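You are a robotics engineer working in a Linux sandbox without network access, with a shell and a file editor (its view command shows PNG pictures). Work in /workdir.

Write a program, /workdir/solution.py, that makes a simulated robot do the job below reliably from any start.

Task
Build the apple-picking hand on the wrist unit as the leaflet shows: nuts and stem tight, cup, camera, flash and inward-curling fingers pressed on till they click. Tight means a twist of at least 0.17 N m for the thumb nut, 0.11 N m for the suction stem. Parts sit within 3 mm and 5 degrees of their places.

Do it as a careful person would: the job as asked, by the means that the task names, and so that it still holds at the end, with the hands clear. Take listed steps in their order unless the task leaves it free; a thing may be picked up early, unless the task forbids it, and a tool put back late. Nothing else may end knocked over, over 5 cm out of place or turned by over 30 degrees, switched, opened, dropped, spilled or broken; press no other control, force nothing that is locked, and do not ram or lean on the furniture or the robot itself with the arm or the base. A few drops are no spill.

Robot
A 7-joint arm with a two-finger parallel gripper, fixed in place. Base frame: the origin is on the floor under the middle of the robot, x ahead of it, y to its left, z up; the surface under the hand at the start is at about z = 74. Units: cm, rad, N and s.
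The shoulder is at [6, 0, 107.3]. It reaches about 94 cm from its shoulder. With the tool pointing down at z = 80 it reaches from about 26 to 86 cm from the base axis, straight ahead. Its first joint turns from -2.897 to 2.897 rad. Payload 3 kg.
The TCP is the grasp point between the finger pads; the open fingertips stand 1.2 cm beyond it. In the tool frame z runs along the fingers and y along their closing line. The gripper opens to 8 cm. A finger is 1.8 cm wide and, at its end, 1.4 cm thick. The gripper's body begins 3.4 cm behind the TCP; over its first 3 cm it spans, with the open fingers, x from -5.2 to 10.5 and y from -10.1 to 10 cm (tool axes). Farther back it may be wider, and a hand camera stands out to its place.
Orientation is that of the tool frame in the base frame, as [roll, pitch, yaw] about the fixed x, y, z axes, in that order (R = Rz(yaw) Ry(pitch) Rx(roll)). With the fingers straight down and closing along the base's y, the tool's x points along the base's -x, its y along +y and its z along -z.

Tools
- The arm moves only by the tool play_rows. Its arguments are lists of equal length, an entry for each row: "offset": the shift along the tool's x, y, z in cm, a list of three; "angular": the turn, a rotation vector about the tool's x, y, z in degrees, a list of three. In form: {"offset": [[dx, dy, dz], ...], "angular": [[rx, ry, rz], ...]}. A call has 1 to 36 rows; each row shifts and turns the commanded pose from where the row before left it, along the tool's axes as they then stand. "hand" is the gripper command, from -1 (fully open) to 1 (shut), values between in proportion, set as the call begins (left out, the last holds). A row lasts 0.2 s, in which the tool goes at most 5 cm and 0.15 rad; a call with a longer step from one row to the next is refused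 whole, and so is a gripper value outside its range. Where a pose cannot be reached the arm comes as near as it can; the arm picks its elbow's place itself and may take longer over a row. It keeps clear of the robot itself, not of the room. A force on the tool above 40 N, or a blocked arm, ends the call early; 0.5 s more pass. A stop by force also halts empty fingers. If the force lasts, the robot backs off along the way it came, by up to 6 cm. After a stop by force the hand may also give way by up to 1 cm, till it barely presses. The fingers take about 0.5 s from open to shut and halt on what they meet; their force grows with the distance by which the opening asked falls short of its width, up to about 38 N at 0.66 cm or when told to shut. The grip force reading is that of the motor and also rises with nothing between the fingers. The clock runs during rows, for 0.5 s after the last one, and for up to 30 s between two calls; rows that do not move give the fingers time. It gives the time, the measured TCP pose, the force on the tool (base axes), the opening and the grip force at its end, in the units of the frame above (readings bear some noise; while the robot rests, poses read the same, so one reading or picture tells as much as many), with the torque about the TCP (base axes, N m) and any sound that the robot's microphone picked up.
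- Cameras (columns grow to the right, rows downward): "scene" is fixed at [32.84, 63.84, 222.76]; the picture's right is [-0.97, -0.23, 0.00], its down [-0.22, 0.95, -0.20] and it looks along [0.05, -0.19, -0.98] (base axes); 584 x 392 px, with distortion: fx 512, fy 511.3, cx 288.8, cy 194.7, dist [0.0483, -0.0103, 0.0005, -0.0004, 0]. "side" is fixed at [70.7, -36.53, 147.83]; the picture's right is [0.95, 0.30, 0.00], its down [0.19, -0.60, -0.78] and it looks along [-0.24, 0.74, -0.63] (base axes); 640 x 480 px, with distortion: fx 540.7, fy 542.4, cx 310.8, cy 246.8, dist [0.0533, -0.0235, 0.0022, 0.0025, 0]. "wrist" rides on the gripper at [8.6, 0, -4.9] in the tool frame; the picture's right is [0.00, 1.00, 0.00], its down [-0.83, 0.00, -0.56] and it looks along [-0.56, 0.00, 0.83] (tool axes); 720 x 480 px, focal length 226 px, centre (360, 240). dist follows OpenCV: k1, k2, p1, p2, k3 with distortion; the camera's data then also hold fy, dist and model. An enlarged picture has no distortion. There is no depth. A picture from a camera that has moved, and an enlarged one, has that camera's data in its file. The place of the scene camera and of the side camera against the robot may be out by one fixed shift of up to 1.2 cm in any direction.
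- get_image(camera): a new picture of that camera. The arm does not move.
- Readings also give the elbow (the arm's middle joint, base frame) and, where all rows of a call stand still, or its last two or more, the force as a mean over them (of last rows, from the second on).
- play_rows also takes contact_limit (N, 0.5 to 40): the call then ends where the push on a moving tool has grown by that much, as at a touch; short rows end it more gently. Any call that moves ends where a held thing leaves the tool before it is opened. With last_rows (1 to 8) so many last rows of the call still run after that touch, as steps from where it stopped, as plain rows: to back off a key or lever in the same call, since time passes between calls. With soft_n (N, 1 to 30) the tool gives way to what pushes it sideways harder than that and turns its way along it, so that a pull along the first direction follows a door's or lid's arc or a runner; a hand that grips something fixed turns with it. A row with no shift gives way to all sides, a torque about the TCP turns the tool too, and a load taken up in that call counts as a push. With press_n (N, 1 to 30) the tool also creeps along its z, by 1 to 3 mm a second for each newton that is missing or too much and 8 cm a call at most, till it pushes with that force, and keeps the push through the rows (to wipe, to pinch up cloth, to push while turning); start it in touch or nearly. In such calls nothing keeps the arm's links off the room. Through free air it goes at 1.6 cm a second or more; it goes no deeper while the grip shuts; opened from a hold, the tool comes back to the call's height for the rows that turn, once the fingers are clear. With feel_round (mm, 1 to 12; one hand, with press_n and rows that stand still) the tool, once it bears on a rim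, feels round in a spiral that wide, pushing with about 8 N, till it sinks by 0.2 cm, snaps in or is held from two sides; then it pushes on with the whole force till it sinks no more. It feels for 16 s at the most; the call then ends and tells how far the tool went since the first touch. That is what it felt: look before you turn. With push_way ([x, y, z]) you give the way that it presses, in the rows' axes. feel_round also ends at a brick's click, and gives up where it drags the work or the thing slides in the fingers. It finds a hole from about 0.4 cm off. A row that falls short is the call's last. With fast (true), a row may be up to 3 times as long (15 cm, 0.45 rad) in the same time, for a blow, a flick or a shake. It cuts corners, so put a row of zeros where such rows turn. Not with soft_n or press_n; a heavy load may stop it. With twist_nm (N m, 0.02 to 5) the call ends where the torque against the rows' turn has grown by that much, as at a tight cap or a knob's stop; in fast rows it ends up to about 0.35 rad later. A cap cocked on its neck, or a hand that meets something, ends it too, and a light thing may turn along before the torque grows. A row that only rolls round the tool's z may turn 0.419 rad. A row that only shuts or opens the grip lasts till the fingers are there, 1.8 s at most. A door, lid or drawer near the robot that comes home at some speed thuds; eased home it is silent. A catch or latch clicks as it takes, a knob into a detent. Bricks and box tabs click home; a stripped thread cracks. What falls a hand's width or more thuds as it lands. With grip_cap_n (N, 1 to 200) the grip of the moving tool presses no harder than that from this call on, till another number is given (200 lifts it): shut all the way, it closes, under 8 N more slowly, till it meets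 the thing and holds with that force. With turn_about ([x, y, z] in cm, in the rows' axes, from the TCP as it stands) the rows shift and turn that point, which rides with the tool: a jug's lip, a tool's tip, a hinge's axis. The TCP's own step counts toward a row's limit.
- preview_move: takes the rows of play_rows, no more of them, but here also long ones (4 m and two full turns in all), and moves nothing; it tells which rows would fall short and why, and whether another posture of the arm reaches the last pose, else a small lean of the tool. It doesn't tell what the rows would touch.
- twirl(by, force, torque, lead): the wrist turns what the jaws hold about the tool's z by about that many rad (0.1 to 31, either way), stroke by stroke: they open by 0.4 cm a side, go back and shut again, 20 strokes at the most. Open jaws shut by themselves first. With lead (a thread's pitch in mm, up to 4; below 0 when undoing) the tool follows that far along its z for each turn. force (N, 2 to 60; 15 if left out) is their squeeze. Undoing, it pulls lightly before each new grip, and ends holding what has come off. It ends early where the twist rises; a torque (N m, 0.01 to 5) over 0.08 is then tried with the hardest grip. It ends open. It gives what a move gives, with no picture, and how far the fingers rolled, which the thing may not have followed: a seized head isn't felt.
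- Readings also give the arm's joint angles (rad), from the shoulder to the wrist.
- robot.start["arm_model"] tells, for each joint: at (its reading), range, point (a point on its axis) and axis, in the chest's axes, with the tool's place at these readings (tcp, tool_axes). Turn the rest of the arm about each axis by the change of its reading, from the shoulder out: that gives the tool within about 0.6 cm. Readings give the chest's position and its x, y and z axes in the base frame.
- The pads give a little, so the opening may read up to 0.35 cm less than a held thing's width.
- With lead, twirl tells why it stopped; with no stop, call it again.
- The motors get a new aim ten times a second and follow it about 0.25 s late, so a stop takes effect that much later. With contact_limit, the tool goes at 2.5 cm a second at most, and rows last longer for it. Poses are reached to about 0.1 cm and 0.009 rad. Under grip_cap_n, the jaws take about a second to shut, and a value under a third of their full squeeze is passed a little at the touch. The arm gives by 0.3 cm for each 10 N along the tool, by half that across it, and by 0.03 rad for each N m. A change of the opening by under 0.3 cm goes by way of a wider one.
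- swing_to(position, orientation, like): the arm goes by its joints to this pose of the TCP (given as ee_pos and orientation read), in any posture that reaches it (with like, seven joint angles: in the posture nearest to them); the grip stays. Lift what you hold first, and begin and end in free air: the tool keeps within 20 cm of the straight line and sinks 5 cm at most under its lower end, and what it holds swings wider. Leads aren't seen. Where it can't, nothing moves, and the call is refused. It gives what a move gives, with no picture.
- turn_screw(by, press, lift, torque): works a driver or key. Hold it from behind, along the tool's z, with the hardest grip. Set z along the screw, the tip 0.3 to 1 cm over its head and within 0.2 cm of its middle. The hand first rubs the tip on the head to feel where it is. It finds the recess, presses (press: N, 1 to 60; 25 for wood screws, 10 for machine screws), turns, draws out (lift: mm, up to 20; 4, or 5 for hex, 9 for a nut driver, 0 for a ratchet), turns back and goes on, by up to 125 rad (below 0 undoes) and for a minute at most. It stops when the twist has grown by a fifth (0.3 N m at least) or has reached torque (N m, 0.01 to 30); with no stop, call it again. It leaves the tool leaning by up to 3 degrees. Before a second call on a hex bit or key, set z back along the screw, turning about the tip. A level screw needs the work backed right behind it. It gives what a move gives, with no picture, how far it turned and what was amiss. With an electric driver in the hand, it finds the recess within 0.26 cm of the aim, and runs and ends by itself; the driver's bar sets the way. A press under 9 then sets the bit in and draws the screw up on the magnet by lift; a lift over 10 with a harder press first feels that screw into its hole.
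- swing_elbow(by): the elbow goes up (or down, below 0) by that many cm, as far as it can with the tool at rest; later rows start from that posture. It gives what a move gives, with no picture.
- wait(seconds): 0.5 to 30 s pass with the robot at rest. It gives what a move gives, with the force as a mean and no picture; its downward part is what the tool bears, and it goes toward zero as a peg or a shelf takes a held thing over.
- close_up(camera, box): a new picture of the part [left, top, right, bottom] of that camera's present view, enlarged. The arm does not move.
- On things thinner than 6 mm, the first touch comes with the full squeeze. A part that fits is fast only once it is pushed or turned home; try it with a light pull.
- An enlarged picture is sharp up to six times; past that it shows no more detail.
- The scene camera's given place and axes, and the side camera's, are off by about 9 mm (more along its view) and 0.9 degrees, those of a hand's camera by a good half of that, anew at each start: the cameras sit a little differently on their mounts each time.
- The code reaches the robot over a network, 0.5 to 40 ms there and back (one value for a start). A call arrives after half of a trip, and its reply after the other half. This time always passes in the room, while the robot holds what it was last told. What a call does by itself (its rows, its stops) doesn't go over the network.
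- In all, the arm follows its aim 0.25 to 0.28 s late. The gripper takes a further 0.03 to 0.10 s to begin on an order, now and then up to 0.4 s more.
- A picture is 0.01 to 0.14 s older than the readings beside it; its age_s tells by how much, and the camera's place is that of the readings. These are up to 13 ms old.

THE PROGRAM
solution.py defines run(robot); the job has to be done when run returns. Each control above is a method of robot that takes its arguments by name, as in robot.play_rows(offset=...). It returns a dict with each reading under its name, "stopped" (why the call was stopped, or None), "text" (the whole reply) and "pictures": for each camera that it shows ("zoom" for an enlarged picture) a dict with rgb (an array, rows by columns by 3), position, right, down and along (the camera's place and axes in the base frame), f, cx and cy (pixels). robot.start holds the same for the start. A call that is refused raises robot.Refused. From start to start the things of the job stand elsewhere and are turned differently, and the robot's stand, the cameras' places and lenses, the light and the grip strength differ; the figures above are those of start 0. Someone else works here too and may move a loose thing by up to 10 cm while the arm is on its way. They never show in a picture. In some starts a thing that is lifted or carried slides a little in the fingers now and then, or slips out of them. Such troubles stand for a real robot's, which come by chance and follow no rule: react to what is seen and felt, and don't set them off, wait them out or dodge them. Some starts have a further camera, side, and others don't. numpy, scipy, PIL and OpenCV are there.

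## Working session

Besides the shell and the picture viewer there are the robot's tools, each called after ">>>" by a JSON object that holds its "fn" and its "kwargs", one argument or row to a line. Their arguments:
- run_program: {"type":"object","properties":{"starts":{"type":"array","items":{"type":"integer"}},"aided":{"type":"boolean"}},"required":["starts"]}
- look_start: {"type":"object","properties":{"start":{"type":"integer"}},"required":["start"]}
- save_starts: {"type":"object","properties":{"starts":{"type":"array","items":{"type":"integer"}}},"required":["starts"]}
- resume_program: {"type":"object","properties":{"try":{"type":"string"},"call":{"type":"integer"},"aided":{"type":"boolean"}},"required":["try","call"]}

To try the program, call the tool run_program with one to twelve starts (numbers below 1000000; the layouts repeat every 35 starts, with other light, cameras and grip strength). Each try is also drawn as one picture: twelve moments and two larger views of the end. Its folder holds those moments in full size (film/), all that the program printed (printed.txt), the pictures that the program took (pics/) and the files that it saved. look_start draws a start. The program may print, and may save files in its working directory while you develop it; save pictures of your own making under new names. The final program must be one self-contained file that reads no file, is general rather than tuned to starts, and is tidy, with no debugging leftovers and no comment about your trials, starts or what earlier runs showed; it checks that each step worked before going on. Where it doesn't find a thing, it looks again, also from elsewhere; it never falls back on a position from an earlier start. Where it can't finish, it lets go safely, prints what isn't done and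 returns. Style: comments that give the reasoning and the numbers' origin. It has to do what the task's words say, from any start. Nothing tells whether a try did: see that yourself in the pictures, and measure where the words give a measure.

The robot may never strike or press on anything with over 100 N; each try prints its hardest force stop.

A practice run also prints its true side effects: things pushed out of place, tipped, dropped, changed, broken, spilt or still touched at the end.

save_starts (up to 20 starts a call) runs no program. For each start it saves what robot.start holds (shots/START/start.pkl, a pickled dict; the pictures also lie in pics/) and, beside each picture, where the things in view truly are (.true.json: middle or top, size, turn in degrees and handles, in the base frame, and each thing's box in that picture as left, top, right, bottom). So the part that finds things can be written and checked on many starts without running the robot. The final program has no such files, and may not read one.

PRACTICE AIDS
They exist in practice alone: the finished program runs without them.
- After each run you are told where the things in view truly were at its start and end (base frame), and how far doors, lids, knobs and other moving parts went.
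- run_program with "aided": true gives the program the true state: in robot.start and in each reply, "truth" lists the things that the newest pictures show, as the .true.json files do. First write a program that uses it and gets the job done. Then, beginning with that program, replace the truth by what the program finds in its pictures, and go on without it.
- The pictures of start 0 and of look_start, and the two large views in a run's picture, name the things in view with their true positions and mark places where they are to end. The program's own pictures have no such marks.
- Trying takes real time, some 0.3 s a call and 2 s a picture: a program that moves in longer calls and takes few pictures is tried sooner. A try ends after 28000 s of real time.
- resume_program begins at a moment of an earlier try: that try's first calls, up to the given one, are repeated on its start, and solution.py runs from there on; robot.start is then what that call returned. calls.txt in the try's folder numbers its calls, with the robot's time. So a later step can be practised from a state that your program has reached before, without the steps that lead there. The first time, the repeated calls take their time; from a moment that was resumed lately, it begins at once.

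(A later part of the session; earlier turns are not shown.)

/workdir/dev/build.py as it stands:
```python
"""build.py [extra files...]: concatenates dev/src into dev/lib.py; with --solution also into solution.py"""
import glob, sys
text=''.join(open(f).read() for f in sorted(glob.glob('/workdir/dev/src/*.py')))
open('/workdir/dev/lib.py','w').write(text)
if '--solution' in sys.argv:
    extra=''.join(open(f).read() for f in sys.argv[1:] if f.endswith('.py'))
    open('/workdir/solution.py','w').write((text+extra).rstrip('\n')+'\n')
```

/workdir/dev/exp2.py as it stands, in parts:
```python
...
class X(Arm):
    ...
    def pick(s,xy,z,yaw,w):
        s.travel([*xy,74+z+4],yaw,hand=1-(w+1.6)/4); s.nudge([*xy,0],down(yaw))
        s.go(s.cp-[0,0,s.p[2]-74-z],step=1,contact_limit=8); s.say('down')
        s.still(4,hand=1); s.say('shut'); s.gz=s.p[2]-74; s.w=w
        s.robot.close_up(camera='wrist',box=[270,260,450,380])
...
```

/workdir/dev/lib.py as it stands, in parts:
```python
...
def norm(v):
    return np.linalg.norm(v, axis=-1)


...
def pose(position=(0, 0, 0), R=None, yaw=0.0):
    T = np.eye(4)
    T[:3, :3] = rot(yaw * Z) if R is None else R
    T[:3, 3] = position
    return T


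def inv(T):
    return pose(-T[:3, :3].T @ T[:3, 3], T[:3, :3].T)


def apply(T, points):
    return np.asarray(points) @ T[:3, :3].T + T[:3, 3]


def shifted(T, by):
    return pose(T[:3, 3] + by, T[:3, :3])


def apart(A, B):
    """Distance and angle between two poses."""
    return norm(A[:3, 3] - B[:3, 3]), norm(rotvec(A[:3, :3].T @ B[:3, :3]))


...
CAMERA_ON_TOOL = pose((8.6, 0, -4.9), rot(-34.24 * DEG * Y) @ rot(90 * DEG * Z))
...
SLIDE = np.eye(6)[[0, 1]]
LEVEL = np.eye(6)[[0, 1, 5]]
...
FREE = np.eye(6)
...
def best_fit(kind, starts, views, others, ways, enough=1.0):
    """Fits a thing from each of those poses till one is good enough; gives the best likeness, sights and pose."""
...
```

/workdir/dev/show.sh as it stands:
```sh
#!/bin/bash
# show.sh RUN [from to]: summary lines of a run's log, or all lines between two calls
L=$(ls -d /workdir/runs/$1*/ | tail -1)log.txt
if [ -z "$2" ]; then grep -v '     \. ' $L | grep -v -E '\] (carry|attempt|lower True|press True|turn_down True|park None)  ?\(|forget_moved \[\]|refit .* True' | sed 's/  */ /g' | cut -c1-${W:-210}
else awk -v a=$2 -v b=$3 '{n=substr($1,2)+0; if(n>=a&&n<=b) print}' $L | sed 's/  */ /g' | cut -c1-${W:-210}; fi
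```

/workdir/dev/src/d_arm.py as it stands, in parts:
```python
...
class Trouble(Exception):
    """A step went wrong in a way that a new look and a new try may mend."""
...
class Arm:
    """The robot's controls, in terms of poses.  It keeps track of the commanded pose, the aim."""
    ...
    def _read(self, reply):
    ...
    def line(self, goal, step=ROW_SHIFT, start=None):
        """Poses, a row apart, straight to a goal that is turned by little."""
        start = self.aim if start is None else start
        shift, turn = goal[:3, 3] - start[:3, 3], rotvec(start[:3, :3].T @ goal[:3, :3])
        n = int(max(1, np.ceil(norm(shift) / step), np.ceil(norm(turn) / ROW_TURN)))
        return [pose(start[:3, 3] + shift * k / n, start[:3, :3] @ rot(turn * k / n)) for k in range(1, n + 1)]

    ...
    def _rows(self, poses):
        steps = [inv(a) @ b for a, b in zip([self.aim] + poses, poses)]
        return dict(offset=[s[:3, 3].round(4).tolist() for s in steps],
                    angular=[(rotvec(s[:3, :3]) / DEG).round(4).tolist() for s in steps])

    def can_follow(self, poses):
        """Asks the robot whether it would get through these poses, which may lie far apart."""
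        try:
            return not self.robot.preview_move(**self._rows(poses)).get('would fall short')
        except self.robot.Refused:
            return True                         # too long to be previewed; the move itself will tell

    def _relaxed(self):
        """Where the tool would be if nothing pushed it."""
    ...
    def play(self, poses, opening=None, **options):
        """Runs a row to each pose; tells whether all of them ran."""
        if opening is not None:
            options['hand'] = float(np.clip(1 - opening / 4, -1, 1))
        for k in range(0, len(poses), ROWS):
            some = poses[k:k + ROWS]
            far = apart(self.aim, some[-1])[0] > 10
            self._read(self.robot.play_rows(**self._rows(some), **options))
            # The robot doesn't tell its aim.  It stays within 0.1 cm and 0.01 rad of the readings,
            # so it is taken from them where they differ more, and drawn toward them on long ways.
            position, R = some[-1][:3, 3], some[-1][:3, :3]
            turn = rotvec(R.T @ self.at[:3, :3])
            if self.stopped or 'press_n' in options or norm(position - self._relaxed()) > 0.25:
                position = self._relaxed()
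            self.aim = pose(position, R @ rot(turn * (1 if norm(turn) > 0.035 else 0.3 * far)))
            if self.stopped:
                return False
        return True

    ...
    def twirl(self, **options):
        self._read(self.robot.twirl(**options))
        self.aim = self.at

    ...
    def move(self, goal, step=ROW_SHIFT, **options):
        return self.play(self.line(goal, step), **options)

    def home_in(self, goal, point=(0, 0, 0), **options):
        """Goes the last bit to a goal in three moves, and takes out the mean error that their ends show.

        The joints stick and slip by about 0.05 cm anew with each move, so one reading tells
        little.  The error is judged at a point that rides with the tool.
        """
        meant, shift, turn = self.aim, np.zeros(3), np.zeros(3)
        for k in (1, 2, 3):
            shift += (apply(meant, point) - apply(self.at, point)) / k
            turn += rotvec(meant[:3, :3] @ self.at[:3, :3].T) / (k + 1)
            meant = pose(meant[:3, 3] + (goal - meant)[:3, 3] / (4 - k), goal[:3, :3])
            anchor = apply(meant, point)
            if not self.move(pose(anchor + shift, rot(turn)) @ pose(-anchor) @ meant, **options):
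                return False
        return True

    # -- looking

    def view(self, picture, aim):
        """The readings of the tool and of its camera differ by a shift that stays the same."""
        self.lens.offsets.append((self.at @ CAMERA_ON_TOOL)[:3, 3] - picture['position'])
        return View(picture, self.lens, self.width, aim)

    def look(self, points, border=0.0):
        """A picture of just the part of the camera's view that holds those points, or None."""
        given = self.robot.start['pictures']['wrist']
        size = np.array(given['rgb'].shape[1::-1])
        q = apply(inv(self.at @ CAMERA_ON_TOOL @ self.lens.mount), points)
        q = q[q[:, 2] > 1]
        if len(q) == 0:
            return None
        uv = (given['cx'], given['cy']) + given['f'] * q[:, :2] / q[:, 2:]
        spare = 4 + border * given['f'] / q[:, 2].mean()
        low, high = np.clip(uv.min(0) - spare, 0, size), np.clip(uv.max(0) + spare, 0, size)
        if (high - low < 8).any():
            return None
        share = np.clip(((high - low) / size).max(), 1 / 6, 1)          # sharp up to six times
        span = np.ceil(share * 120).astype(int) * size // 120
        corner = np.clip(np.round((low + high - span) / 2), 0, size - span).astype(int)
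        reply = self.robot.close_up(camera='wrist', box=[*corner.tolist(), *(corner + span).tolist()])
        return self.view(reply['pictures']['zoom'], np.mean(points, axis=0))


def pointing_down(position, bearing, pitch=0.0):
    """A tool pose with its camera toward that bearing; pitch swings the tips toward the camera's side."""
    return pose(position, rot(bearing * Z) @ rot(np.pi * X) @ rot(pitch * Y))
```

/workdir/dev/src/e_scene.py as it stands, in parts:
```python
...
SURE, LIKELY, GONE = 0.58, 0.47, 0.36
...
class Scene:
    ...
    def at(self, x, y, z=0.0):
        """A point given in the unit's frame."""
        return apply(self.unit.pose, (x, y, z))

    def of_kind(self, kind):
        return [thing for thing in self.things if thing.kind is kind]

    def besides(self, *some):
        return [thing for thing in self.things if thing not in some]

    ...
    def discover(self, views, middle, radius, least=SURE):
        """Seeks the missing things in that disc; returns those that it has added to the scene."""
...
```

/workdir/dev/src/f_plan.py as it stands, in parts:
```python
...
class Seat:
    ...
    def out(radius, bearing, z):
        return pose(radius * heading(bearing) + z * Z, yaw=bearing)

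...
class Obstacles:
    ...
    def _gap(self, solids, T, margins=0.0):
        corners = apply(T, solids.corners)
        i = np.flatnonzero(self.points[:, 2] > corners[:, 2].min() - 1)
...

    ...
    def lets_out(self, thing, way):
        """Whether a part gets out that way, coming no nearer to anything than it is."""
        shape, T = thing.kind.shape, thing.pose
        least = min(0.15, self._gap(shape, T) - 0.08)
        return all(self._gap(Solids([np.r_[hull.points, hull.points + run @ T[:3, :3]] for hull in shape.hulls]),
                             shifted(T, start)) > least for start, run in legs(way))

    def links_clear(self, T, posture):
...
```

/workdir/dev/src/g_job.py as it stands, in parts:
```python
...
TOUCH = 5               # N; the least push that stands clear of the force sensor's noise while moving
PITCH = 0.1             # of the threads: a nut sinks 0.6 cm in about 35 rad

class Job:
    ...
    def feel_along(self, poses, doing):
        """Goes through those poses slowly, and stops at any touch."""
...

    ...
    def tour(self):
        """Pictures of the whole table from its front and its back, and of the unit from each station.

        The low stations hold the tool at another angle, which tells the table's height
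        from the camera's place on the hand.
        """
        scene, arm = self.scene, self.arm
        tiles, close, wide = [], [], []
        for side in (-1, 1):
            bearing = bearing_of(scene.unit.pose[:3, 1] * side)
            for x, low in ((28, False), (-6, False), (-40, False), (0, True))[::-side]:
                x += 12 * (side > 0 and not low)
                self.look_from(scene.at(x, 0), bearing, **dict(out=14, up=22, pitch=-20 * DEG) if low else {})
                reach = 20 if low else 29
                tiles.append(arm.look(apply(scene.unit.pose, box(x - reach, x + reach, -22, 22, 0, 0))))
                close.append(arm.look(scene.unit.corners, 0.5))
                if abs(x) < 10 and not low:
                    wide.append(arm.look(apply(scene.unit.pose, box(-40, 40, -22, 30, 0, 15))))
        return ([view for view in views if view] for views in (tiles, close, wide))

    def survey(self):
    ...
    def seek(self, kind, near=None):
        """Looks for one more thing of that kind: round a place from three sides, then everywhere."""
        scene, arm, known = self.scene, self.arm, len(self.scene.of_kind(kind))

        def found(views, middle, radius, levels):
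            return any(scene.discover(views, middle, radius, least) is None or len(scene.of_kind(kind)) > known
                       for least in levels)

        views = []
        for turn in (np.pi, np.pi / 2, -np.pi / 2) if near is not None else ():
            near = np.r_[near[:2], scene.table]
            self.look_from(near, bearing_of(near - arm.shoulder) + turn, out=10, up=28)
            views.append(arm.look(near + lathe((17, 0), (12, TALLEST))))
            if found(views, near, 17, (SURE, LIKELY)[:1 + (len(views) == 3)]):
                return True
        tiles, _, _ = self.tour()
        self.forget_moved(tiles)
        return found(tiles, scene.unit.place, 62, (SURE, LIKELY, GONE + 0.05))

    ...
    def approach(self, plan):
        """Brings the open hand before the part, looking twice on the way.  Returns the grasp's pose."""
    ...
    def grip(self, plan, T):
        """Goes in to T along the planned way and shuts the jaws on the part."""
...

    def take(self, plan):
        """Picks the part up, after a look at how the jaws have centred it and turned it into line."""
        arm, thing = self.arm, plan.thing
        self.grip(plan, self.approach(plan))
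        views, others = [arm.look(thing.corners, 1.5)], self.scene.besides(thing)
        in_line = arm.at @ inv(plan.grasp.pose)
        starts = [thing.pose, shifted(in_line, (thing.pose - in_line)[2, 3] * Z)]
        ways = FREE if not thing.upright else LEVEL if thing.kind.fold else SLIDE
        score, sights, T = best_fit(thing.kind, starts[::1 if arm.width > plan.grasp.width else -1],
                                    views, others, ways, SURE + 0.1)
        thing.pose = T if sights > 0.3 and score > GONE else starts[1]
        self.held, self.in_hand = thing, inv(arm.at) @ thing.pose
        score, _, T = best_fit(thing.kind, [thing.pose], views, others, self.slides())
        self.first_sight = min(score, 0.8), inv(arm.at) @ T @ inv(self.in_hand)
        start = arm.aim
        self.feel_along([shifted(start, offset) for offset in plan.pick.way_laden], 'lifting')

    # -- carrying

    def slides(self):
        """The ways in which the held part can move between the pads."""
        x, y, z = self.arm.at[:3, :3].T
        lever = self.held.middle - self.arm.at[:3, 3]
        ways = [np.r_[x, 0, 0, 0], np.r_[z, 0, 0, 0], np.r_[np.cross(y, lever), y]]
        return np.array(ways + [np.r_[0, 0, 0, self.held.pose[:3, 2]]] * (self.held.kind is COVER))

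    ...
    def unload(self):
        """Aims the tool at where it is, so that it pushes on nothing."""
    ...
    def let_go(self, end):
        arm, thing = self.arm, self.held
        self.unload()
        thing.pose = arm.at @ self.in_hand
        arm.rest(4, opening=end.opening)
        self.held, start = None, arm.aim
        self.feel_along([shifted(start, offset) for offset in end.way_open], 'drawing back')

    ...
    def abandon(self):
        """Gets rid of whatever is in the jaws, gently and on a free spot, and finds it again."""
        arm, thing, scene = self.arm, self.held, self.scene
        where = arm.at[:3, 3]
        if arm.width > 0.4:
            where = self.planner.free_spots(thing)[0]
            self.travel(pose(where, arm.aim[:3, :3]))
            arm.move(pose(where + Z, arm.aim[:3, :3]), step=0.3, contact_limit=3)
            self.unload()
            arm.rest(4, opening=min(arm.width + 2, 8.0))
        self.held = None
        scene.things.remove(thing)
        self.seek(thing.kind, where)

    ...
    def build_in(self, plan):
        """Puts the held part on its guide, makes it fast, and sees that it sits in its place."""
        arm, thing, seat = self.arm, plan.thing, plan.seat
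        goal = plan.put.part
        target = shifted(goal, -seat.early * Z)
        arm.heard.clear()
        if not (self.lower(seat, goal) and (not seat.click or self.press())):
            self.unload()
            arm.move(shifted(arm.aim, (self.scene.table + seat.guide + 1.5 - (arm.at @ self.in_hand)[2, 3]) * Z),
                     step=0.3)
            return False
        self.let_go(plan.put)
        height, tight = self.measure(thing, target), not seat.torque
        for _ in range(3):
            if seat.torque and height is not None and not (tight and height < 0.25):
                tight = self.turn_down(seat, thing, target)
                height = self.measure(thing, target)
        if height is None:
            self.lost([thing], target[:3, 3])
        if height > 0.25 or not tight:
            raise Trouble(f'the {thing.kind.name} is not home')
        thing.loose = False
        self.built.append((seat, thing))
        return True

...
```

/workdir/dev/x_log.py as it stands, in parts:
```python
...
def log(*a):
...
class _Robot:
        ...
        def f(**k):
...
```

```bash
cd /workdir && W=170 dev/show.sh 013_start6 | grep -v -E 'TWIRL|CURVE|hold .* foot \[0. 0. 0.\]' | head -42; W=200 dev/show.sh 013_start1 107 112; W=200 dev/show.sh 013_start1 209 238 | cut -c1-170
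```

```text
[26 28/191] discover least 0.58 board [28.5 13.47 0. ] y173.9 t0.0 0.70; mb nut [ 4.03 11.46 0. ] y90.0 t0.0 0.83; on cup [ -3.92 -11.86 0. ] y90.0 t0.0 0.81; mb nut [ 17
[26 28/194] discover least 0.47 mb nut [10.85 12.87 0. ] y90.0 t0.0 0.74 (4s)
[26 28/194] survey unit [42.99 45. 73.99] -89.99 mount [-0.06 -0.19 0.38] [ 4.55 -7.19 -3.6 ] missing [] (145s)
[26 28/195] next_plan == drive gear from [ 1.82 -15.43 0. ] y90.0 t0.0 grasp [0. 0. 2.] lean 0/0 cost 1.3+1.3+0.9 open 5.3 laden 1 to [0. 0. 6.2] y180.0 t0.0 (1s)
[36 73/226] take vs plan [ 0.05 0. -0.04] [0. 0. 0.] bias [ 0.08 0. -0.03] [-0. 5.66 -0. ] 0.63/1.0 0.61/1.0 0.64/1.0 (1s)
[48 91/251] measure drive gear h=-0.01 [0.01 0.01 5.8 ] y-178.7 t0.0 d=[ 0.01 -0.01 0. ] 0.70/0.9 0.67/0.9 0.27/0.9 (0s)
[48 91/252] next_plan == knuckle block from [-5.61 11.57 0. ] y-22.8 t0.0 grasp [0.8 0. 2.7] lean 0/0 cost 0.8+0.9+0.2 open 3.5 laden 1 to [0. 3.8 5.8] y90.0 t0.0 (1s)
[59 105/270] take vs plan [-0.03 0.02 -0.02] [0. 0. 0.03] bias [ 0.06 -0. -0.01] [0. 0.99 0. ] 0.75/1.0 0.75/1.0 (1s)
[71 122/293] measure knuckle block h=-0.02 [0.02 3.84 5.8 ] y90.1 t0.0 d=[ 0.04 -0.02 0. ] 0.69/1.0 0.53/1.0 0.47/1.0 (0s)
[71 122/297] next_plan == PARK knuckle block from [-13.4 -0.37 0. ] y70.3 t0.0 grasp [0. 0.23 1.87] lean 15/15 cost 2.3+3.2+1.8 open 5.2 laden 1 to [43.01 28.99 0. ] y60.
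[82 142/319] take vs plan [ 0.01 -0. -0.03] [-0. -0. 0.] bias [ 0.03 -0. 0.13] [-0. 3.03 0. ] 0.66/0.0 0.65/0.0 0.48/0.0 (1s)
[86 153/338] hold knuckle block foot [-1.13 0. 0.5 ] turn [-0. 2.46 -0. ] 0.24/1.0 0.33/1.0 0.22/1.0 0.28/1.0 0.18/1.0 0.19/1.0 0.22/1.0 0.14/1.0 0.32/1.0 0.25/1.0 0.25/1
[90 164/351] hold knuckle block foot [ 0.1 0. -0.35] turn [-0. -7.45 0. ] 0.37/1.0 0.37/1.0 0.31/1.0 0.31/1.0 0.40/1.0
[94 172/364] hold knuckle block foot [-0. 0. -0.02] turn [-0. 0.48 0. ] 0.32/1.0 0.33/1.0 0.25/1.0 0.23/1.0 0.26/1.0 0.18/1.0 0.24/1.0 0.27/1.0 0.20/1.0 0.20/1.0 0.26/1.0
[94 172/364] carry REPLAN PARK knuckle block from [42.95 28.95 1.96] y60.1 t0.3 grasp [-0. -0.53 2.31] lean -1/20 cost 0.0+0.0+1.8 open 0.0 laden 0 to [43.01 28.99 0. ] y
[102 184/376] refit knuckle block False [0. 0. 0.] 0.0 0.28/1.0
[105 188/382] discover least 0.58 (1s)
[107 192/388] discover least 0.58 block [43.73 28.58 0. ] y44.9 t0.0 0.65 (2s)
[107 192/388] seek True (4s)
[107 192/388] park TROUBLE a knuckle block had to be found again
[107 192/388] attempt TROUBLE a knuckle block had to be found again
[107 192/388] next_plan == knuckle block from [ -8.62 -17.76 0. ] y84.5 t0.0 grasp [0.8 0. 2.7] lean 0/0 cost 0.8+0.6+0.1 open 3.5 laden 1 to [-3.29 -1.9 5.8 ] y-150.0 t0
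[117 210/408] take vs plan [-0.11 0.02 0.05] [ 0. 0. -0.01] bias [-0. 0. -0.01] [ 0. -0.26 -0. ] 0.79/1.0 0.79/1.0 (1s)
[129 227/434] measure knuckle block h=-0.08 [-3.21 -1.89 5.8 ] y-150.3 t0.0 d=[ 0.01 -0.08 0. ] 0.69/0.8 0.69/0.8 0.32/1.0 (0s)
[129 227/435] next_plan == knuckle block from [43.73 28.58 0. ] y44.9 t0.0 grasp [0.8 0. 2.7] lean 0/0 cost 0.8+0.2+0.2 open 3.5 laden 1 to [ 3.29 -1.9 5.8 ] y-30.0 t0.0 
[140 243/453] take vs plan [ 0.03 0.02 -0.02] [ 0. -0. -0.17] bias [ 0.07 -0. -0.03] [-0. 0.47 -0. ] 0.79/1.0 0.81/1.0 (1s)
[152 260/476] measure knuckle block h=0.04 [ 3.29 -1.85 5.8 ] y-29.7 t0.0 d=[0.05 0. 0. ] 0.83/0.9 (0s)
[152 260/478] next_plan == three-armed cover from [-20.9 -8.97 0. ] y177.9 t0.0 grasp [0. 0. 2.05] lean 0/0 cost 0.2+0.0+0.4 open 4.3 laden 1 to [0. 0. 7.45] y-90.0 t0.0 
[163 275/495] take vs plan [-0.03 0.03 -0. ] [0. 0. 0.16] bias [ 0.04 0. -0.02] [-0. 0.43 0.13] 0.74/0.8 0.75/0.8 (1s)
[175 292/516] measure three-armed cover h=-0.05 [ 0.05 -0.01 7.45] y-90.0 t0.0 d=[-0.01 -0.05 0. ] 0.79/1.0 (0s)
[175 292/517] next_plan == thumb nut from [ 4.03 11.46 0. ] y90.0 t0.0 grasp [0. 0. 1.8] lean 0/0 cost 0.0+0.1+0.0 open 4.0 laden 1 to [4.16 2.4 8.63] y180.0 t0.0 (1s)
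[185 306/535] take vs plan [ 0.01 -0.01 -0.06] [0. 0. 0.] bias [ 0.35 0. -0.16] [-0. 2.65 0. ] 0.67/1.0 0.70/1.0 0.70/1.0 (1s)
[197 320/555] measure thumb nut h=0.63 [4.16 2.41 8.66] y178.2 t0.0 d=[ 0.01 -0. 0.63] 0.78/1.0 (0s)
[274 491/827] measure thumb nut h=-0.01 [4.17 2.41 8.03] y178.4 t0.0 d=[ 0.01 -0.02 0. ] 0.81/1.0 (0s)
[274 491/828] next_plan == thumb nut from [10.85 12.87 0. ] y90.0 t0.0 grasp [0.08 0. 2.09] lean 15/15 cost 0.1+1.5+1.5 open 4.0 laden 1 to [-4.16 2.4 8.63] y-165.0 t0.0 
[284 506/847] take vs plan [-0.12 0.03 -0.04] [-0. 0. 0.] bias [ 0.22 0. -0.06] [ 0. 4.14 -0. ] 0.74/1.0 0.72/1.0 (1s)
[296 519/873] measure thumb nut h=0.56 [-4.15 2.41 8.59] y-165.0 t0.0 d=[ 0.01 -0. 0.56] 0.82/1.0 (0s)
[327 635/1069] measure thumb nut h=0.04 [-4.19 2.43 8.03] y-167.0 t0.0 d=[0.03 0.03 0. ] 0.82/1.0 (0s)
[327 635/1070] next_plan == thumb nut from [ 17.02 -15.72 0. ] y90.0 t0.0 grasp [0.08 0. 2.09] lean 15/15 cost 0.1+1.9+1.5 open 4.0 laden 1 to [-0. -4.8 8.63] y-135.0 t0.
[337 649/1090] take vs plan [ 0.01 -0.03 0.07] [-0. -0. -0.] bias [ 0.18 0. -0.05] [ 0. 4.06 -0. ] 0.75/1.0 0.75/1.0 (1s)
[349 664/1115] measure thumb nut h=0.56 [ 0.01 -4.79 8.59] y-133.9 t0.0 d=[ 0.01 -0.01 0.56] 0.81/1.0 (0s)
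[624 987/1938] measure thumb nut h=-0.06 [ 0.01 -4.74 8.03] y-133.5 t0.0 d=[ 0.06 -0.01 0. ] 0.81/1.0 (0s)
[107 190/298] . play offs=4 grip=200 hand=1.0 -> [-40.61 -13.5 2.7 ] y-101.0 t0.1 F [ 0.15 -0.06 0.08] Tz -0.02 w 1.93 q7 1.24 
[109 191/302] . play offs=1 cont=5 -> [-40.66 -13.5 6.7 ] y-100.9 t0.1 F [0.5 0.8 0.3] Tz 0.01 w 1.93 q7 1.21 
[109 194/302] take vs plan [-0.05 -0.03 -0. ] [ 0. 0. -0.64] bias [ 0.19 0. -0.03] [-0. 1.57 -0. ] 0.82/1.0 0.84/1.0 (1s)
[110 194/304] . play offs=4 -> [-40.7 -13.52 15.16] y-100.9 t0.1 F [-0.5 -0.3 -0.7] Tz 0.00 w 1.93 q7 1.12 
[111 195/308] . play offs=12 -> [ 2.15 -2.84 15.1 ] y-33.7 t0.5 F [ 0.4 -0.5 -0.4] Tz 0.02 w 0.00 q7 -0.97 thud STOP stopped in row 12: the held thing left the tool 
[111 198/308] carry TROUBLE stopped while travelling: stopped in row 12: the held thing left the tool; the commanded pose is now the measured one
[111 198/308] attempt TROUBLE stopped while travelling: stopped in row 12: the held thing left the tool; the commanded pose is now the measured one
[112 198/310] . play offs=10 hand=-1.0 -> [ 1.77 -6.47 20.52] y-93.1 t19.9 F [ 0.5 -0.4 -0.1] Tz 0.00 w 8.01 q7 0.03 
[209 352/502] measure thumb nut h=0.63 [4.16 2.39 8.66] y165.7 t0.0 d=[-0. -0.01 0.63] 0.82/1.0 (0s)
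[210 352/505] . play offs=15 hand=0.19 -> [ 4.21 2.47 13.63] y93.9 t0.1 F [ 0.7 -0.1 -0.2] Tz -0.02 w 3.19 q7 -2.86 
[211 356/505] . play offs=1 cont=5 -> [ 4.11 2.38 12.94] y93.8 t0.1 F [-0.3 -0.2 -0.4] Tz 0.02 w 3.19 q7 -2.85 
[212 357/506] . play offs=1 cont=5 -> [ 4.16 2.38 12.22] y93.8 t0.1 F [0. 0.2 1. ] Tz 0.00 w 3.19 q7 -2.83 
[213 358/506] . play offs=1 cont=5 -> [ 4.15 2.38 11.53] y93.8 t0.1 F [ 0. 0.8 -0.6] Tz 0.02 w 3.19 q7 -2.83 
[214 359/508] . play offs=5 grip=8 hand=1.0 -> [ 4.15 2.34 11.41] y93.9 t0.3 F [-1.53 1.15 -0.09] Tz -0.02 w 2.40 q7 -2.83 
[215 361/512] . play offs=12 twis=0.06 -> [ 4.1 2.39 11.37] y-179.0 t0.3 F [-0.6 1.7 -0.4] Tz 0.01 w 2.34 q7 1.49 
[216 364/515] . play offs=15 hand=0.19 -> [ 4.1 2.42 11.4 ] y107.9 t0.4 F [-0.6 0.3 -0.4] Tz 0.00 w 3.26 q7 -3.05 
[217 367/517] . play offs=5 grip=8 hand=1.0 -> [ 4.13 2.43 11.41] y107.5 t0.1 F [-0.02 -0.14 0.02] Tz 0.01 w 2.36 q7 -3.05 
[218 370/522] . play offs=13 twis=0.06 -> [ 4.12 2.38 11.33] y-178.3 t0.1 F [-1. 0.2 3. ] Tz 0.01 w 2.36 q7 1.47 
[219 373/525] . play offs=15 hand=0.19 -> [ 4.15 2.39 11.26] y107.4 t0.3 F [-1.1 0.7 0. ] Tz -0.02 w 3.26 q7 -3.03 
[220 376/527] . play offs=5 grip=8 hand=1.0 -> [ 4.16 2.38 11.24] y107.0 t0.3 F [ 0.1 -0.07 0.09] Tz 0.01 w 2.38 q7 -3.02 
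[221 379/532] . play offs=13 twis=0.06 -> [ 4.17 2.37 11.16] y-177.0 t0.1 F [-1.1 0.9 -0.2] Tz 0.00 w 2.37 q7 1.45 
[222 382/535] . play offs=15 hand=0.19 -> [ 4.1 2.44 11.19] y107.4 t0.2 F [0.1 0.8 0.5] Tz -0.04 w 3.29 q7 -3.04 
[223 386/537] . play offs=5 grip=8 hand=1.0 -> [ 4.12 2.44 11.16] y107.0 t0.1 F [ 0.12 -0.17 -0.04] Tz 0.00 w 2.41 q7 -3.03 
[224 388/542] . play offs=13 twis=0.06 -> [ 4.1 2.37 11.04] y-177.5 t0.3 F [0. 1.1 1.3] Tz -0.01 w 2.41 q7 1.46 
[225 391/544] . play offs=15 hand=0.19 -> [ 4.15 2.34 10.95] y107.2 t0.1 F [ 0.1 -0.3 -0.2] Tz 0.00 w 3.23 q7 -3.02 
[226 395/546] . play offs=5 grip=8 hand=1.0 -> [ 4.16 2.35 10.97] y107.1 t0.1 F [ 0.38 0.04 -0.11] Tz -0.01 w 2.42 q7 -3.02 
[227 397/551] . play offs=13 twis=0.06 -> [ 4.19 2.41 10.91] y-177.1 t0.1 F [-1.2 -1. -0.7] Tz -0.03 w 2.42 q7 1.45 
[228 400/553] . play offs=15 hand=0.19 -> [ 4.13 2.42 10.87] y107.4 t0.4 F [0.1 0.5 0.2] Tz 0.00 w 3.22 q7 -3.03 
[229 404/556] . play offs=5 grip=8 hand=1.0 -> [ 4.15 2.39 10.88] y107.1 t0.5 F [-0.05 0.05 0.12] Tz 0.02 w 2.45 q7 -3.03 
[230 406/563] . play offs=13 twis=0.06 -> [ 4.18 2.38 10.78] y-177.1 t0.1 F [-0.4 0. -0.5] Tz 0.00 w 2.45 q7 1.45 
[231 410/565] . play offs=15 hand=0.19 -> [ 4.17 2.32 10.73] y107.2 t0.1 F [ 0. -0.3 -0.2] Tz 0.00 w 3.26 q7 -3.03 
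[232 413/569] . play offs=5 grip=8 hand=1.0 -> [ 4.18 2.31 10.71] y106.8 t0.1 F [-0.16 0.13 0.3 ] Tz 0.03 w 2.48 q7 -3.02 
[233 415/577] . play offs=13 twis=0.06 -> [ 4.22 2.38 10.63] y-177.8 t0.1 F [ 0.7 -1. -0.9] Tz 0.02 w 2.48 q7 1.46 
[234 419/579] . play offs=15 hand=0.19 -> [ 4.15 2.35 10.63] y107.0 t0.1 F [ 0.2 -0.1 -0.3] Tz 0.02 w 3.27 q7 -3.02 
[235 422/583] . play offs=5 grip=8 hand=1.0 -> [ 4.17 2.35 10.62] y106.9 t0.1 F [ 0.05 -0.19 0.03] Tz -0.03 w 2.44 q7 -3.02 
[236 425/588] . play offs=13 twis=0.06 -> [ 4.14 2.39 10.54] y-76.6 t0.1 F [-1. 1.1 0.1] Tz -0.02 w 2.36 q7 -0.14 STOP stopped in row 10: the torque grew by the amount as
[237 427/589] . play offs=3 grip=200 hand=0.19 -> [ 4.14 2.39 10.54] y-76.7 t0.1 F [-0.14 -0.09 0.01] Tz -0.01 w 3.27 q7 -0.14 
[238 428/607] . twir by=6 forc=15 torq=0.23 lead=1.0 -> [ 4.15 2.38 10.54] y-113.4 t0.2 F [-0.16 0.23 -0.03] Tz 0.00 w 3.75 q7 0.43 STOP the twist at the wrist rose to th
[238 441/607] TWIRL , 0.1, -0.1] | mean force: [-0.16, 0.23, -0.03] | wrist_torque: [0.02, 0.01, 0.0] | grip_width: 3.75 | finger_force: 0.0 | joint angles: [0.463, 0.414
```

```bash
cd /workdir && cat dev/dbg.py dev/mont.py; W=260 dev/show.sh 013_start6 71 102 | grep -v 'offs=1 cont'
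```

```text
import sys, json, pickle, time, glob, os
sys.path.insert(0,'/workdir/dev')
from lib import *
np.set_printoptions(precision=2,suppress=True,linewidth=200)
def overlay(views,things,out,cols=3,w=640,classes=False,crop=None):
    ims=[]
    for v in views:
        im=np.clip(v.tone**2-10,0,255).astype(np.uint8)[...,::-1].copy()
        if classes: im=np.array([[200,200,200],[40,40,40],[0,0,255],[0,200,255],[150,200,0],[255,60,0],[0,110,60]],np.uint8)[v.classes]
        for t in things:
            s=t.kind.shape; i=s.edges_from(apply(inv(t.pose),v.eye)); P=apply(t.pose,s.edge[i])
            if len(P)==0: continue
            P=P[v.shows(P,[o for o in things if o is not t])]
            for u in v.pixels(P[::max(1,int(25/v.scale(t.middle)))]): cv2.circle(im,(int(round(u[0]*16)),int(round(u[1]*16))),10,(255,0,255),-1,cv2.LINE_AA,4)
        if crop is not None:
            c=np.clip(v.pixels(crop[0]),crop[1],v.size-crop[1]).astype(int); im=im[c[1]-crop[1]:c[1]+crop[1],c[0]-crop[1]:c[0]+crop[1]]
        ims.append(cv2.resize(im,(w,w*im.shape[0]//im.shape[1]),interpolation=cv2.INTER_AREA))
    if out is None: return ims
    sheet(ims,out,cols)
def sheet(ims,out,cols):
    while len(ims)%cols: ims.append(ims[0]*0)
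    cv2.imwrite(out,np.vstack([np.hstack(ims[r:r+cols]) for r in range(0,len(ims),cols)]))
def truth(i):
    d={}
    for f in glob.glob(f'/workdir/shots/{i}/pics/*.true.json'):
        t=json.load(open(f))
        for x in (t if isinstance(t,list) else t['things']):
            c=x.get('centre',x.get('middle',x.get('top')))
            d[(x['name'],tuple(c))]=x
    return list(d.values())
def yaw_of(T): return np.degrees(np.arctan2(T[1,0],T[0,0]))
import sys, cv2, numpy as np
# montage: mont.py out.png cols width files...
out=sys.argv[1]; cols=int(sys.argv[2]); w=int(sys.argv[3]); fs=sys.argv[4:]
ims=[]
for f in fs:
    im=cv2.imread(f); h=int(im.shape[0]*w/im.shape[1]); im=cv2.resize(im,(w,h),interpolation=cv2.INTER_AREA)
    cv2.putText(im,'/'.join(f.split('/')[-3:]).replace('/pics','')[-30:],(3,12),cv2.FONT_HERSHEY_SIMPLEX,0.4,(0,255,255),1); ims.append(im)
H=max(i.shape[0] for i in ims)
rows=(len(ims)+cols-1)//cols
M=np.zeros((rows*H,cols*w,3),np.uint8)
for k,im in enumerate(ims):
    r,c=divmod(k,cols); M[r*H:r*H+im.shape[0],c*w:(c+1)*w]=im
cv2.imwrite(out,M)
[71 122/293] measure knuckle block h=-0.02 [0.02 3.84 5.8 ] y90.1 t0.0 d=[ 0.04 -0.02 0. ] 0.69/1.0 0.53/1.0 0.47/1.0 (0s)
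[71 122/293] attempt (2s)
[71 122/297] next_plan == PARK knuckle block from [-13.4 -0.37 0. ] y70.3 t0.0 grasp [0. 0.23 1.87] lean 15/15 cost 2.3+3.2+1.8 open 5.2 laden 1 to [43.01 28.99 0. ] y60.0 t0.0 (4s)
[72 122/301] . play offs=1 -> [ 0.01 4.61 13.47] y90.3 t0.1 F [-0.6 0. 0.4] Tz -0.03 w 3.51 q7 -2.09 
[73 128/303] . play offs=13 hand=-0.29 -> [-14.67 -0.31 13.63] y-4.9 t15.0 F [-0.2 1. 0.3] Tz -0.02 w 5.19 q7 -0.33 
[74 131/305] forget_moved [] 0.76/1.0 0.76/1.0 0.68/1.0 0.74/0.9 (0s)
[75 131/308] . play offs=2 cont=5 -> [-14.66 -0.35 5.82] y-4.8 t15.0 F [-0.5 -0.5 0.2] Tz 0.02 w 5.19 q7 -0.31 
[76 135/310] refit knuckle block True [0.03 0.03 0. ] 1.3 0.79/0.7
[80 138/314] . play offs=4 grip=200 hand=1.0 -> [-13.6 -0.23 1.84] y-3.2 t15.1 F [-0.05 -0.02 -0.1 ] Tz 0.01 w 3.89 q7 -0.33 
[82 142/319] take vs plan [ 0.01 -0. -0.03] [-0. -0. 0.] bias [ 0.03 -0. 0.13] [-0. 3.03 0. ] 0.66/0.0 0.65/0.0 0.48/0.0 (1s)
[83 142/322] . play offs=4 -> [-13.63 -0.34 14.29] y-3.2 t15.2 F [ 0.1 0.5 -0.5] Tz -0.01 w 3.90 q7 -0.35 
[84 144/327] . play offs=17 -> [42.81 29.17 14.36] y-29.9 t15.0 F [ 0.1 0.4 -0.1] Tz 0.01 w 3.90 q7 -0.88 
[85 148/332] . play offs=3 cont=5 -> [42.73 29.1 3.87] y-29.9 t15.0 F [ 0.3 -0.1 -0.1] Tz -0.03 w 3.90 q7 -0.85 
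[86 153/338] hold knuckle block foot [-1.13 0. 0.5 ] turn [-0. 2.46 -0. ] 0.24/1.0 0.33/1.0 0.22/1.0 0.28/1.0 0.18/1.0 0.19/1.0 0.22/1.0 0.14/1.0 0.32/1.0 0.25/1.0 0.25/1.0 0.17/1.0
[87 153/342] . play offs=5 -> [42.82 29.07 15.12] y-29.8 t15.1 F [ 0.2 -0.3 -0.1] Tz -0.02 w 3.90 q7 -0.88 
[88 158/343] . play offs=2 -> [43.73 28.53 15.16] y-30.3 t12.8 F [-0.1 0.4 0.2] Tz 0.03 w 3.90 q7 -0.90 
[89 159/349] . play offs=3 cont=5 -> [43.69 28.57 4.67] y-30.3 t12.8 F [ 0.5 -0.2 -1.1] Tz -0.03 w 3.90 q7 -0.87 
[90 164/351] hold knuckle block foot [ 0.1 0. -0.35] turn [-0. -7.45 0. ] 0.37/1.0 0.37/1.0 0.31/1.0 0.31/1.0 0.40/1.0
[91 164/354] . play offs=5 -> [43.71 28.48 14.8 ] y-30.2 t12.7 F [-1.1 0.3 -0.4] Tz -0.01 w 3.90 q7 -0.91 
[92 166/355] . play offs=2 -> [43.49 28.7 14.79] y-29.8 t19.8 F [-0.6 0.2 -1.4] Tz 0.00 w 3.90 q7 -0.86 
[93 167/360] . play offs=3 cont=5 -> [43.42 28.68 4.25] y-29.8 t19.8 F [-1. -0.8 -0.7] Tz 0.01 w 3.88 q7 -0.82 
[94 172/364] hold knuckle block foot [-0. 0. -0.02] turn [-0. 0.48 0. ] 0.32/1.0 0.33/1.0 0.25/1.0 0.23/1.0 0.26/1.0 0.18/1.0 0.24/1.0 0.27/1.0 0.20/1.0 0.20/1.0 0.26/1.0 0.07/1.0
[94 172/364] carry REPLAN PARK knuckle block from [42.95 28.95 1.96] y60.1 t0.3 grasp [-0. -0.53 2.31] lean -1/20 cost 0.0+0.0+1.8 open 0.0 laden 0 to [43.01 28.99 0. ] y60.0 t0.0 (8s)
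[98 177/372] . play offs=10 cont=2.5 -> [43.49 28.71 2.08] y-30.1 t19.6 F [ 0.3 -0.7 -1. ] Tz 0.01 w 3.88 q7 -0.81 
[99 179/372] . play offs=1 -> [43.49 28.7 2.08] y-30.1 t19.6 F [ 0.1 0.2 -1. ] Tz 0.01 w 3.88 q7 -0.81 
[100 180/373] . play offs=4 hand=-0.29 -> [43.39 28.67 2.08] y-30.1 t19.6 F [-0.22 -0.05 -0.17] Tz 0.03 w 5.18 q7 -0.81 
[102 184/376] refit knuckle block False [0. 0. 0.] 0.0 0.28/1.0
```

```bash
cd /workdir && export OMP_NUM_THREADS=1 OPENBLAS_NUM_THREADS=1 && grep -n 'can_follow\|\.inland\|outline' dev/src/*.py | cut -c1-120 && python3 - <<'E'
import re
def sub(f,a,b):
    s=open(f).read(); assert s.count(a)==1,(f,a,s.count(a)); open(f,'w').write(s.replace(a,b))
D='dev/src/d_arm.py'; G='dev/src/g_job.py'; P='dev/src/f_plan.py'; E_='dev/src/e_scene.py'
sub(D,'''    def can_follow(self, poses):
        """Asks the robot whether it would get through these poses, which may lie far apart."""
        try:
            return not self.robot.preview_move(**self._rows(poses)).get('would fall short')
        except self.robot.Refused:
            return True                         # too long to be previewed; the move itself will tell

''','''    def _call(self, control, **arguments):
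        try:
            return control(**arguments)
        except self.robot.Refused as refusal:
            raise Trouble(f'the robot refused: {refusal}') from refusal

''')
sub(D,"self._read(self.robot.play_rows(**self._rows(some), **options))","self._read(self._call(self.robot.play_rows, **self._rows(some), **options))")
sub(D,"self._read(self.robot.twirl(**options))","self._read(self._call(self.robot.twirl, **options))")
sub(D,'''@ meant, **options):
                return False
        return True
''','''@ meant, **options):
                return False
        if norm(apply(goal, point) - apply(self.at, point)) > 0.4:
            self.stopped = 'the arm falls short'
        return not self.stopped
''')
s=open(D).read(); i=s.index('    def look(self, points'); j=s.index('def pointing_down')
s=s[:i]+'''    def look(self, points, border=0.0):
        """A picture of the part of the camera's view that holds those points, or comes nearest to them."""
        given = self.robot.start['pictures']['wrist']
        size = np.array(given['rgb'].shape[1::-1])
        q = apply(inv(self.at @ CAMERA_ON_TOOL @ self.lens.mount), points)
        depth = np.maximum(q[:, 2:], 1.0)
        uv = (given['cx'], given['cy']) + given['f'] * q[:, :2] / depth
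        spare = 4 + border * given['f'] / depth.mean()
        low, high = np.clip(uv.min(0) - spare, 0, size), np.clip(uv.max(0) + spare, 0, size)
        share = np.clip(((high - low) / size).max(), 1 / 6, 1)          # sharp up to six times
        span = np.ceil(share * 120).astype(int) * size // 120
        corner = np.clip(np.round((low + high - span) / 2), 0, size - span).astype(int)
        reply = self._call(self.robot.close_up, camera='wrist', box=[*corner.tolist(), *(corner + span).tolist()])
        return self.view(reply['pictures']['zoom'], np.mean(points, axis=0))


'''+s[j:]
open(D,'w').write(s)
sub(G,"        return ([view for view in views if view] for views in (tiles, close, wide))\n","        return tiles, close, wide\n")
sub(G,'''        scene, arm, known = self.scene, self.arm, len(self.scene.of_kind(kind))

        def found(views, middle, radius, levels):
            return any(scene.discover(views, middle, radius, least) is None or len(scene.of_kind(kind)) > known
                       for least in levels)
''','''        scene, arm = self.scene, self.arm

        def found(views, middle, radius, levels):
            return any(thing.kind is kind for least in levels for thing in scene.discover(views, middle, radius, least))
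''')
s=open(G).read(); i=s.index('    def take(self, plan):'); j=s.index('    # -- carrying')
s=s[:i]+'''    def size_up(self, plan):
        """Sees how the part sits in the jaws, which have centred it and, unless it jams, turned it into line."""
        arm, thing = self.arm, plan.thing
        views, others = [arm.look(thing.corners, 1.5)], self.scene.besides(thing)
        in_line = arm.at @ inv(plan.grasp.pose)
        starts = [shifted(in_line, (thing.pose - in_line)[2, 3] * Z), thing.pose]
        if arm.width > plan.grasp.width + 0.05:
            starts.reverse()
        ways = FREE if not thing.upright else LEVEL if thing.kind.fold else SLIDE
        score, sights, T = best_fit(thing.kind, starts, views, others, ways, SURE + 0.1)
        seen = sights > 0.3 and score > GONE
        thing.pose = T if seen else starts[0]
        self.held, self.in_hand = thing, inv(arm.at) @ thing.pose
        score, _, T = best_fit(thing.kind, [thing.pose], views, others, self.slides())
        self.first_sight = (min(score, 0.8), inv(arm.at) @ T @ inv(self.in_hand)) if seen else (0.7, pose())

    def take(self, plan):
        """Picks the part up.  One that catches on something is put back."""
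        arm = self.arm
        plan.thing.pose = plan.pick.part        # of the poses that look alike, the one that the plan counts with
        self.grip(plan, self.approach(plan))
        self.size_up(plan)
        start = arm.aim
        try:
            self.feel_along([shifted(start, offset) for offset in plan.pick.way_laden], 'lifting')
        except Trouble:
            if arm.width > EMPTY:
                self.planner.shunned.append(start)
                arm.move(start, contact_limit=TOUCH)
                self.let_go(plan.pick)
            raise

'''+s[j:]
s=s.replace("        if arm.width > 0.4:\n","        if arm.width > EMPTY:\n")
s=s.replace("PITCH = 0.1 ","EMPTY = 0.4             # jaws that are shut further hold nothing; the thinnest hold is 1 cm\nPITCH = 0.1 ")
open(G,'w').write(s)
sub(G,'''            self.unload()
            arm.move(shifted(arm.aim, (self.scene.table + seat.guide + 1.5''','''            self.planner.shunned.append(plan.put.pose)
            self.unload()
            arm.move(shifted(arm.aim, (self.scene.table + seat.guide + 1.5''')
sub(G,'''        if height > 0.25 or not tight:
''','''        if not tight or (height > 0.25 and not seat.click):     # the click, or the pull, tells more than a picture
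''')
sub(P,'''        least = min(0.15, self._gap(shape, T) - 0.08)
''','''        least = min(0.15, self._gap(shape, T) - 0.08)
        if least < -0.35 and thing.upright:     # a peg sticks in it, and that leads straight up
            return len(way) == 1
''')
E
cat > /tmp/x_exp.py <<'E'
def _yaw(arm):
    r=arm.robot.close_up(camera='wrist',box=[270,180,450,300]); t=r['truth']; t=t['things'] if isinstance(t,dict) else t
    t=[x for x in t if x['name'] in ('thumb nut','suction stem')]
    x=min(t,key=lambda x:norm(np.array(x['centre'][:2])-arm.at[:2,3])); return '%s/%s'%(x['yaw'],x['centre'][2])
def _twirl(self, f=Arm.twirl, **k):
    j=_JOB[0]; n=len(j.built); out=[_yaw(self)]
    seq={5:(0.23,0.17,0.23,0.28),6:(0.10,0.17,0.23),7:(0.23,),8:(0.15,0.11,0.15,0.19)}[n]
    for t in seq:
        self.heard.clear(); f(self,**dict(k,torque=t)); out.append('%.2f: %s r%.2f s%d %s %s'%(t,_yaw(self),self.reply['fingers rolled'],self.reply['strokes'],'' if 'torque asked' in (self.stopped or '') else self.stopped,''.join(self.heard)))
    log('YAWS',n,' | '.join(out))
Arm.twirl=_twirl
E
python3 dev/build.py --solution dev/x_log.py /tmp/x_exp.py && python3 -c "import solution" && (nohup sh -c 'while true; do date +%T; top -b -n1 | sed -n "4p;8,14p"; sleep 240; done' > /tmp/top.log 2>&1 &)
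```

```text
dev/src/a_geometry.py:182:        self.sharp = cos[keep, 0] < 0.88        # blunter edges show only as an outline
dev/src/d_arm.py:125:    def can_follow(self, poses):
dev/src/e_scene.py:39:        self.outline = None
dev/src/e_scene.py:67:        return -(points[:, :2] @ self.outline[:, :2].T + self.outline[:, 2]).max(1)
dev/src/e_scene.py:86:        self.outline = ConvexHull(cells[labels == labels[75, 75]][:, :2]).equations
dev/src/e_scene.py:148:        spots = spots[self.inland(spots) > 1.5]
dev/src/f_plan.py:280:        spots = spots[(scene.inland(spots) > 8) & (out > 40) & (out < 70)]
```

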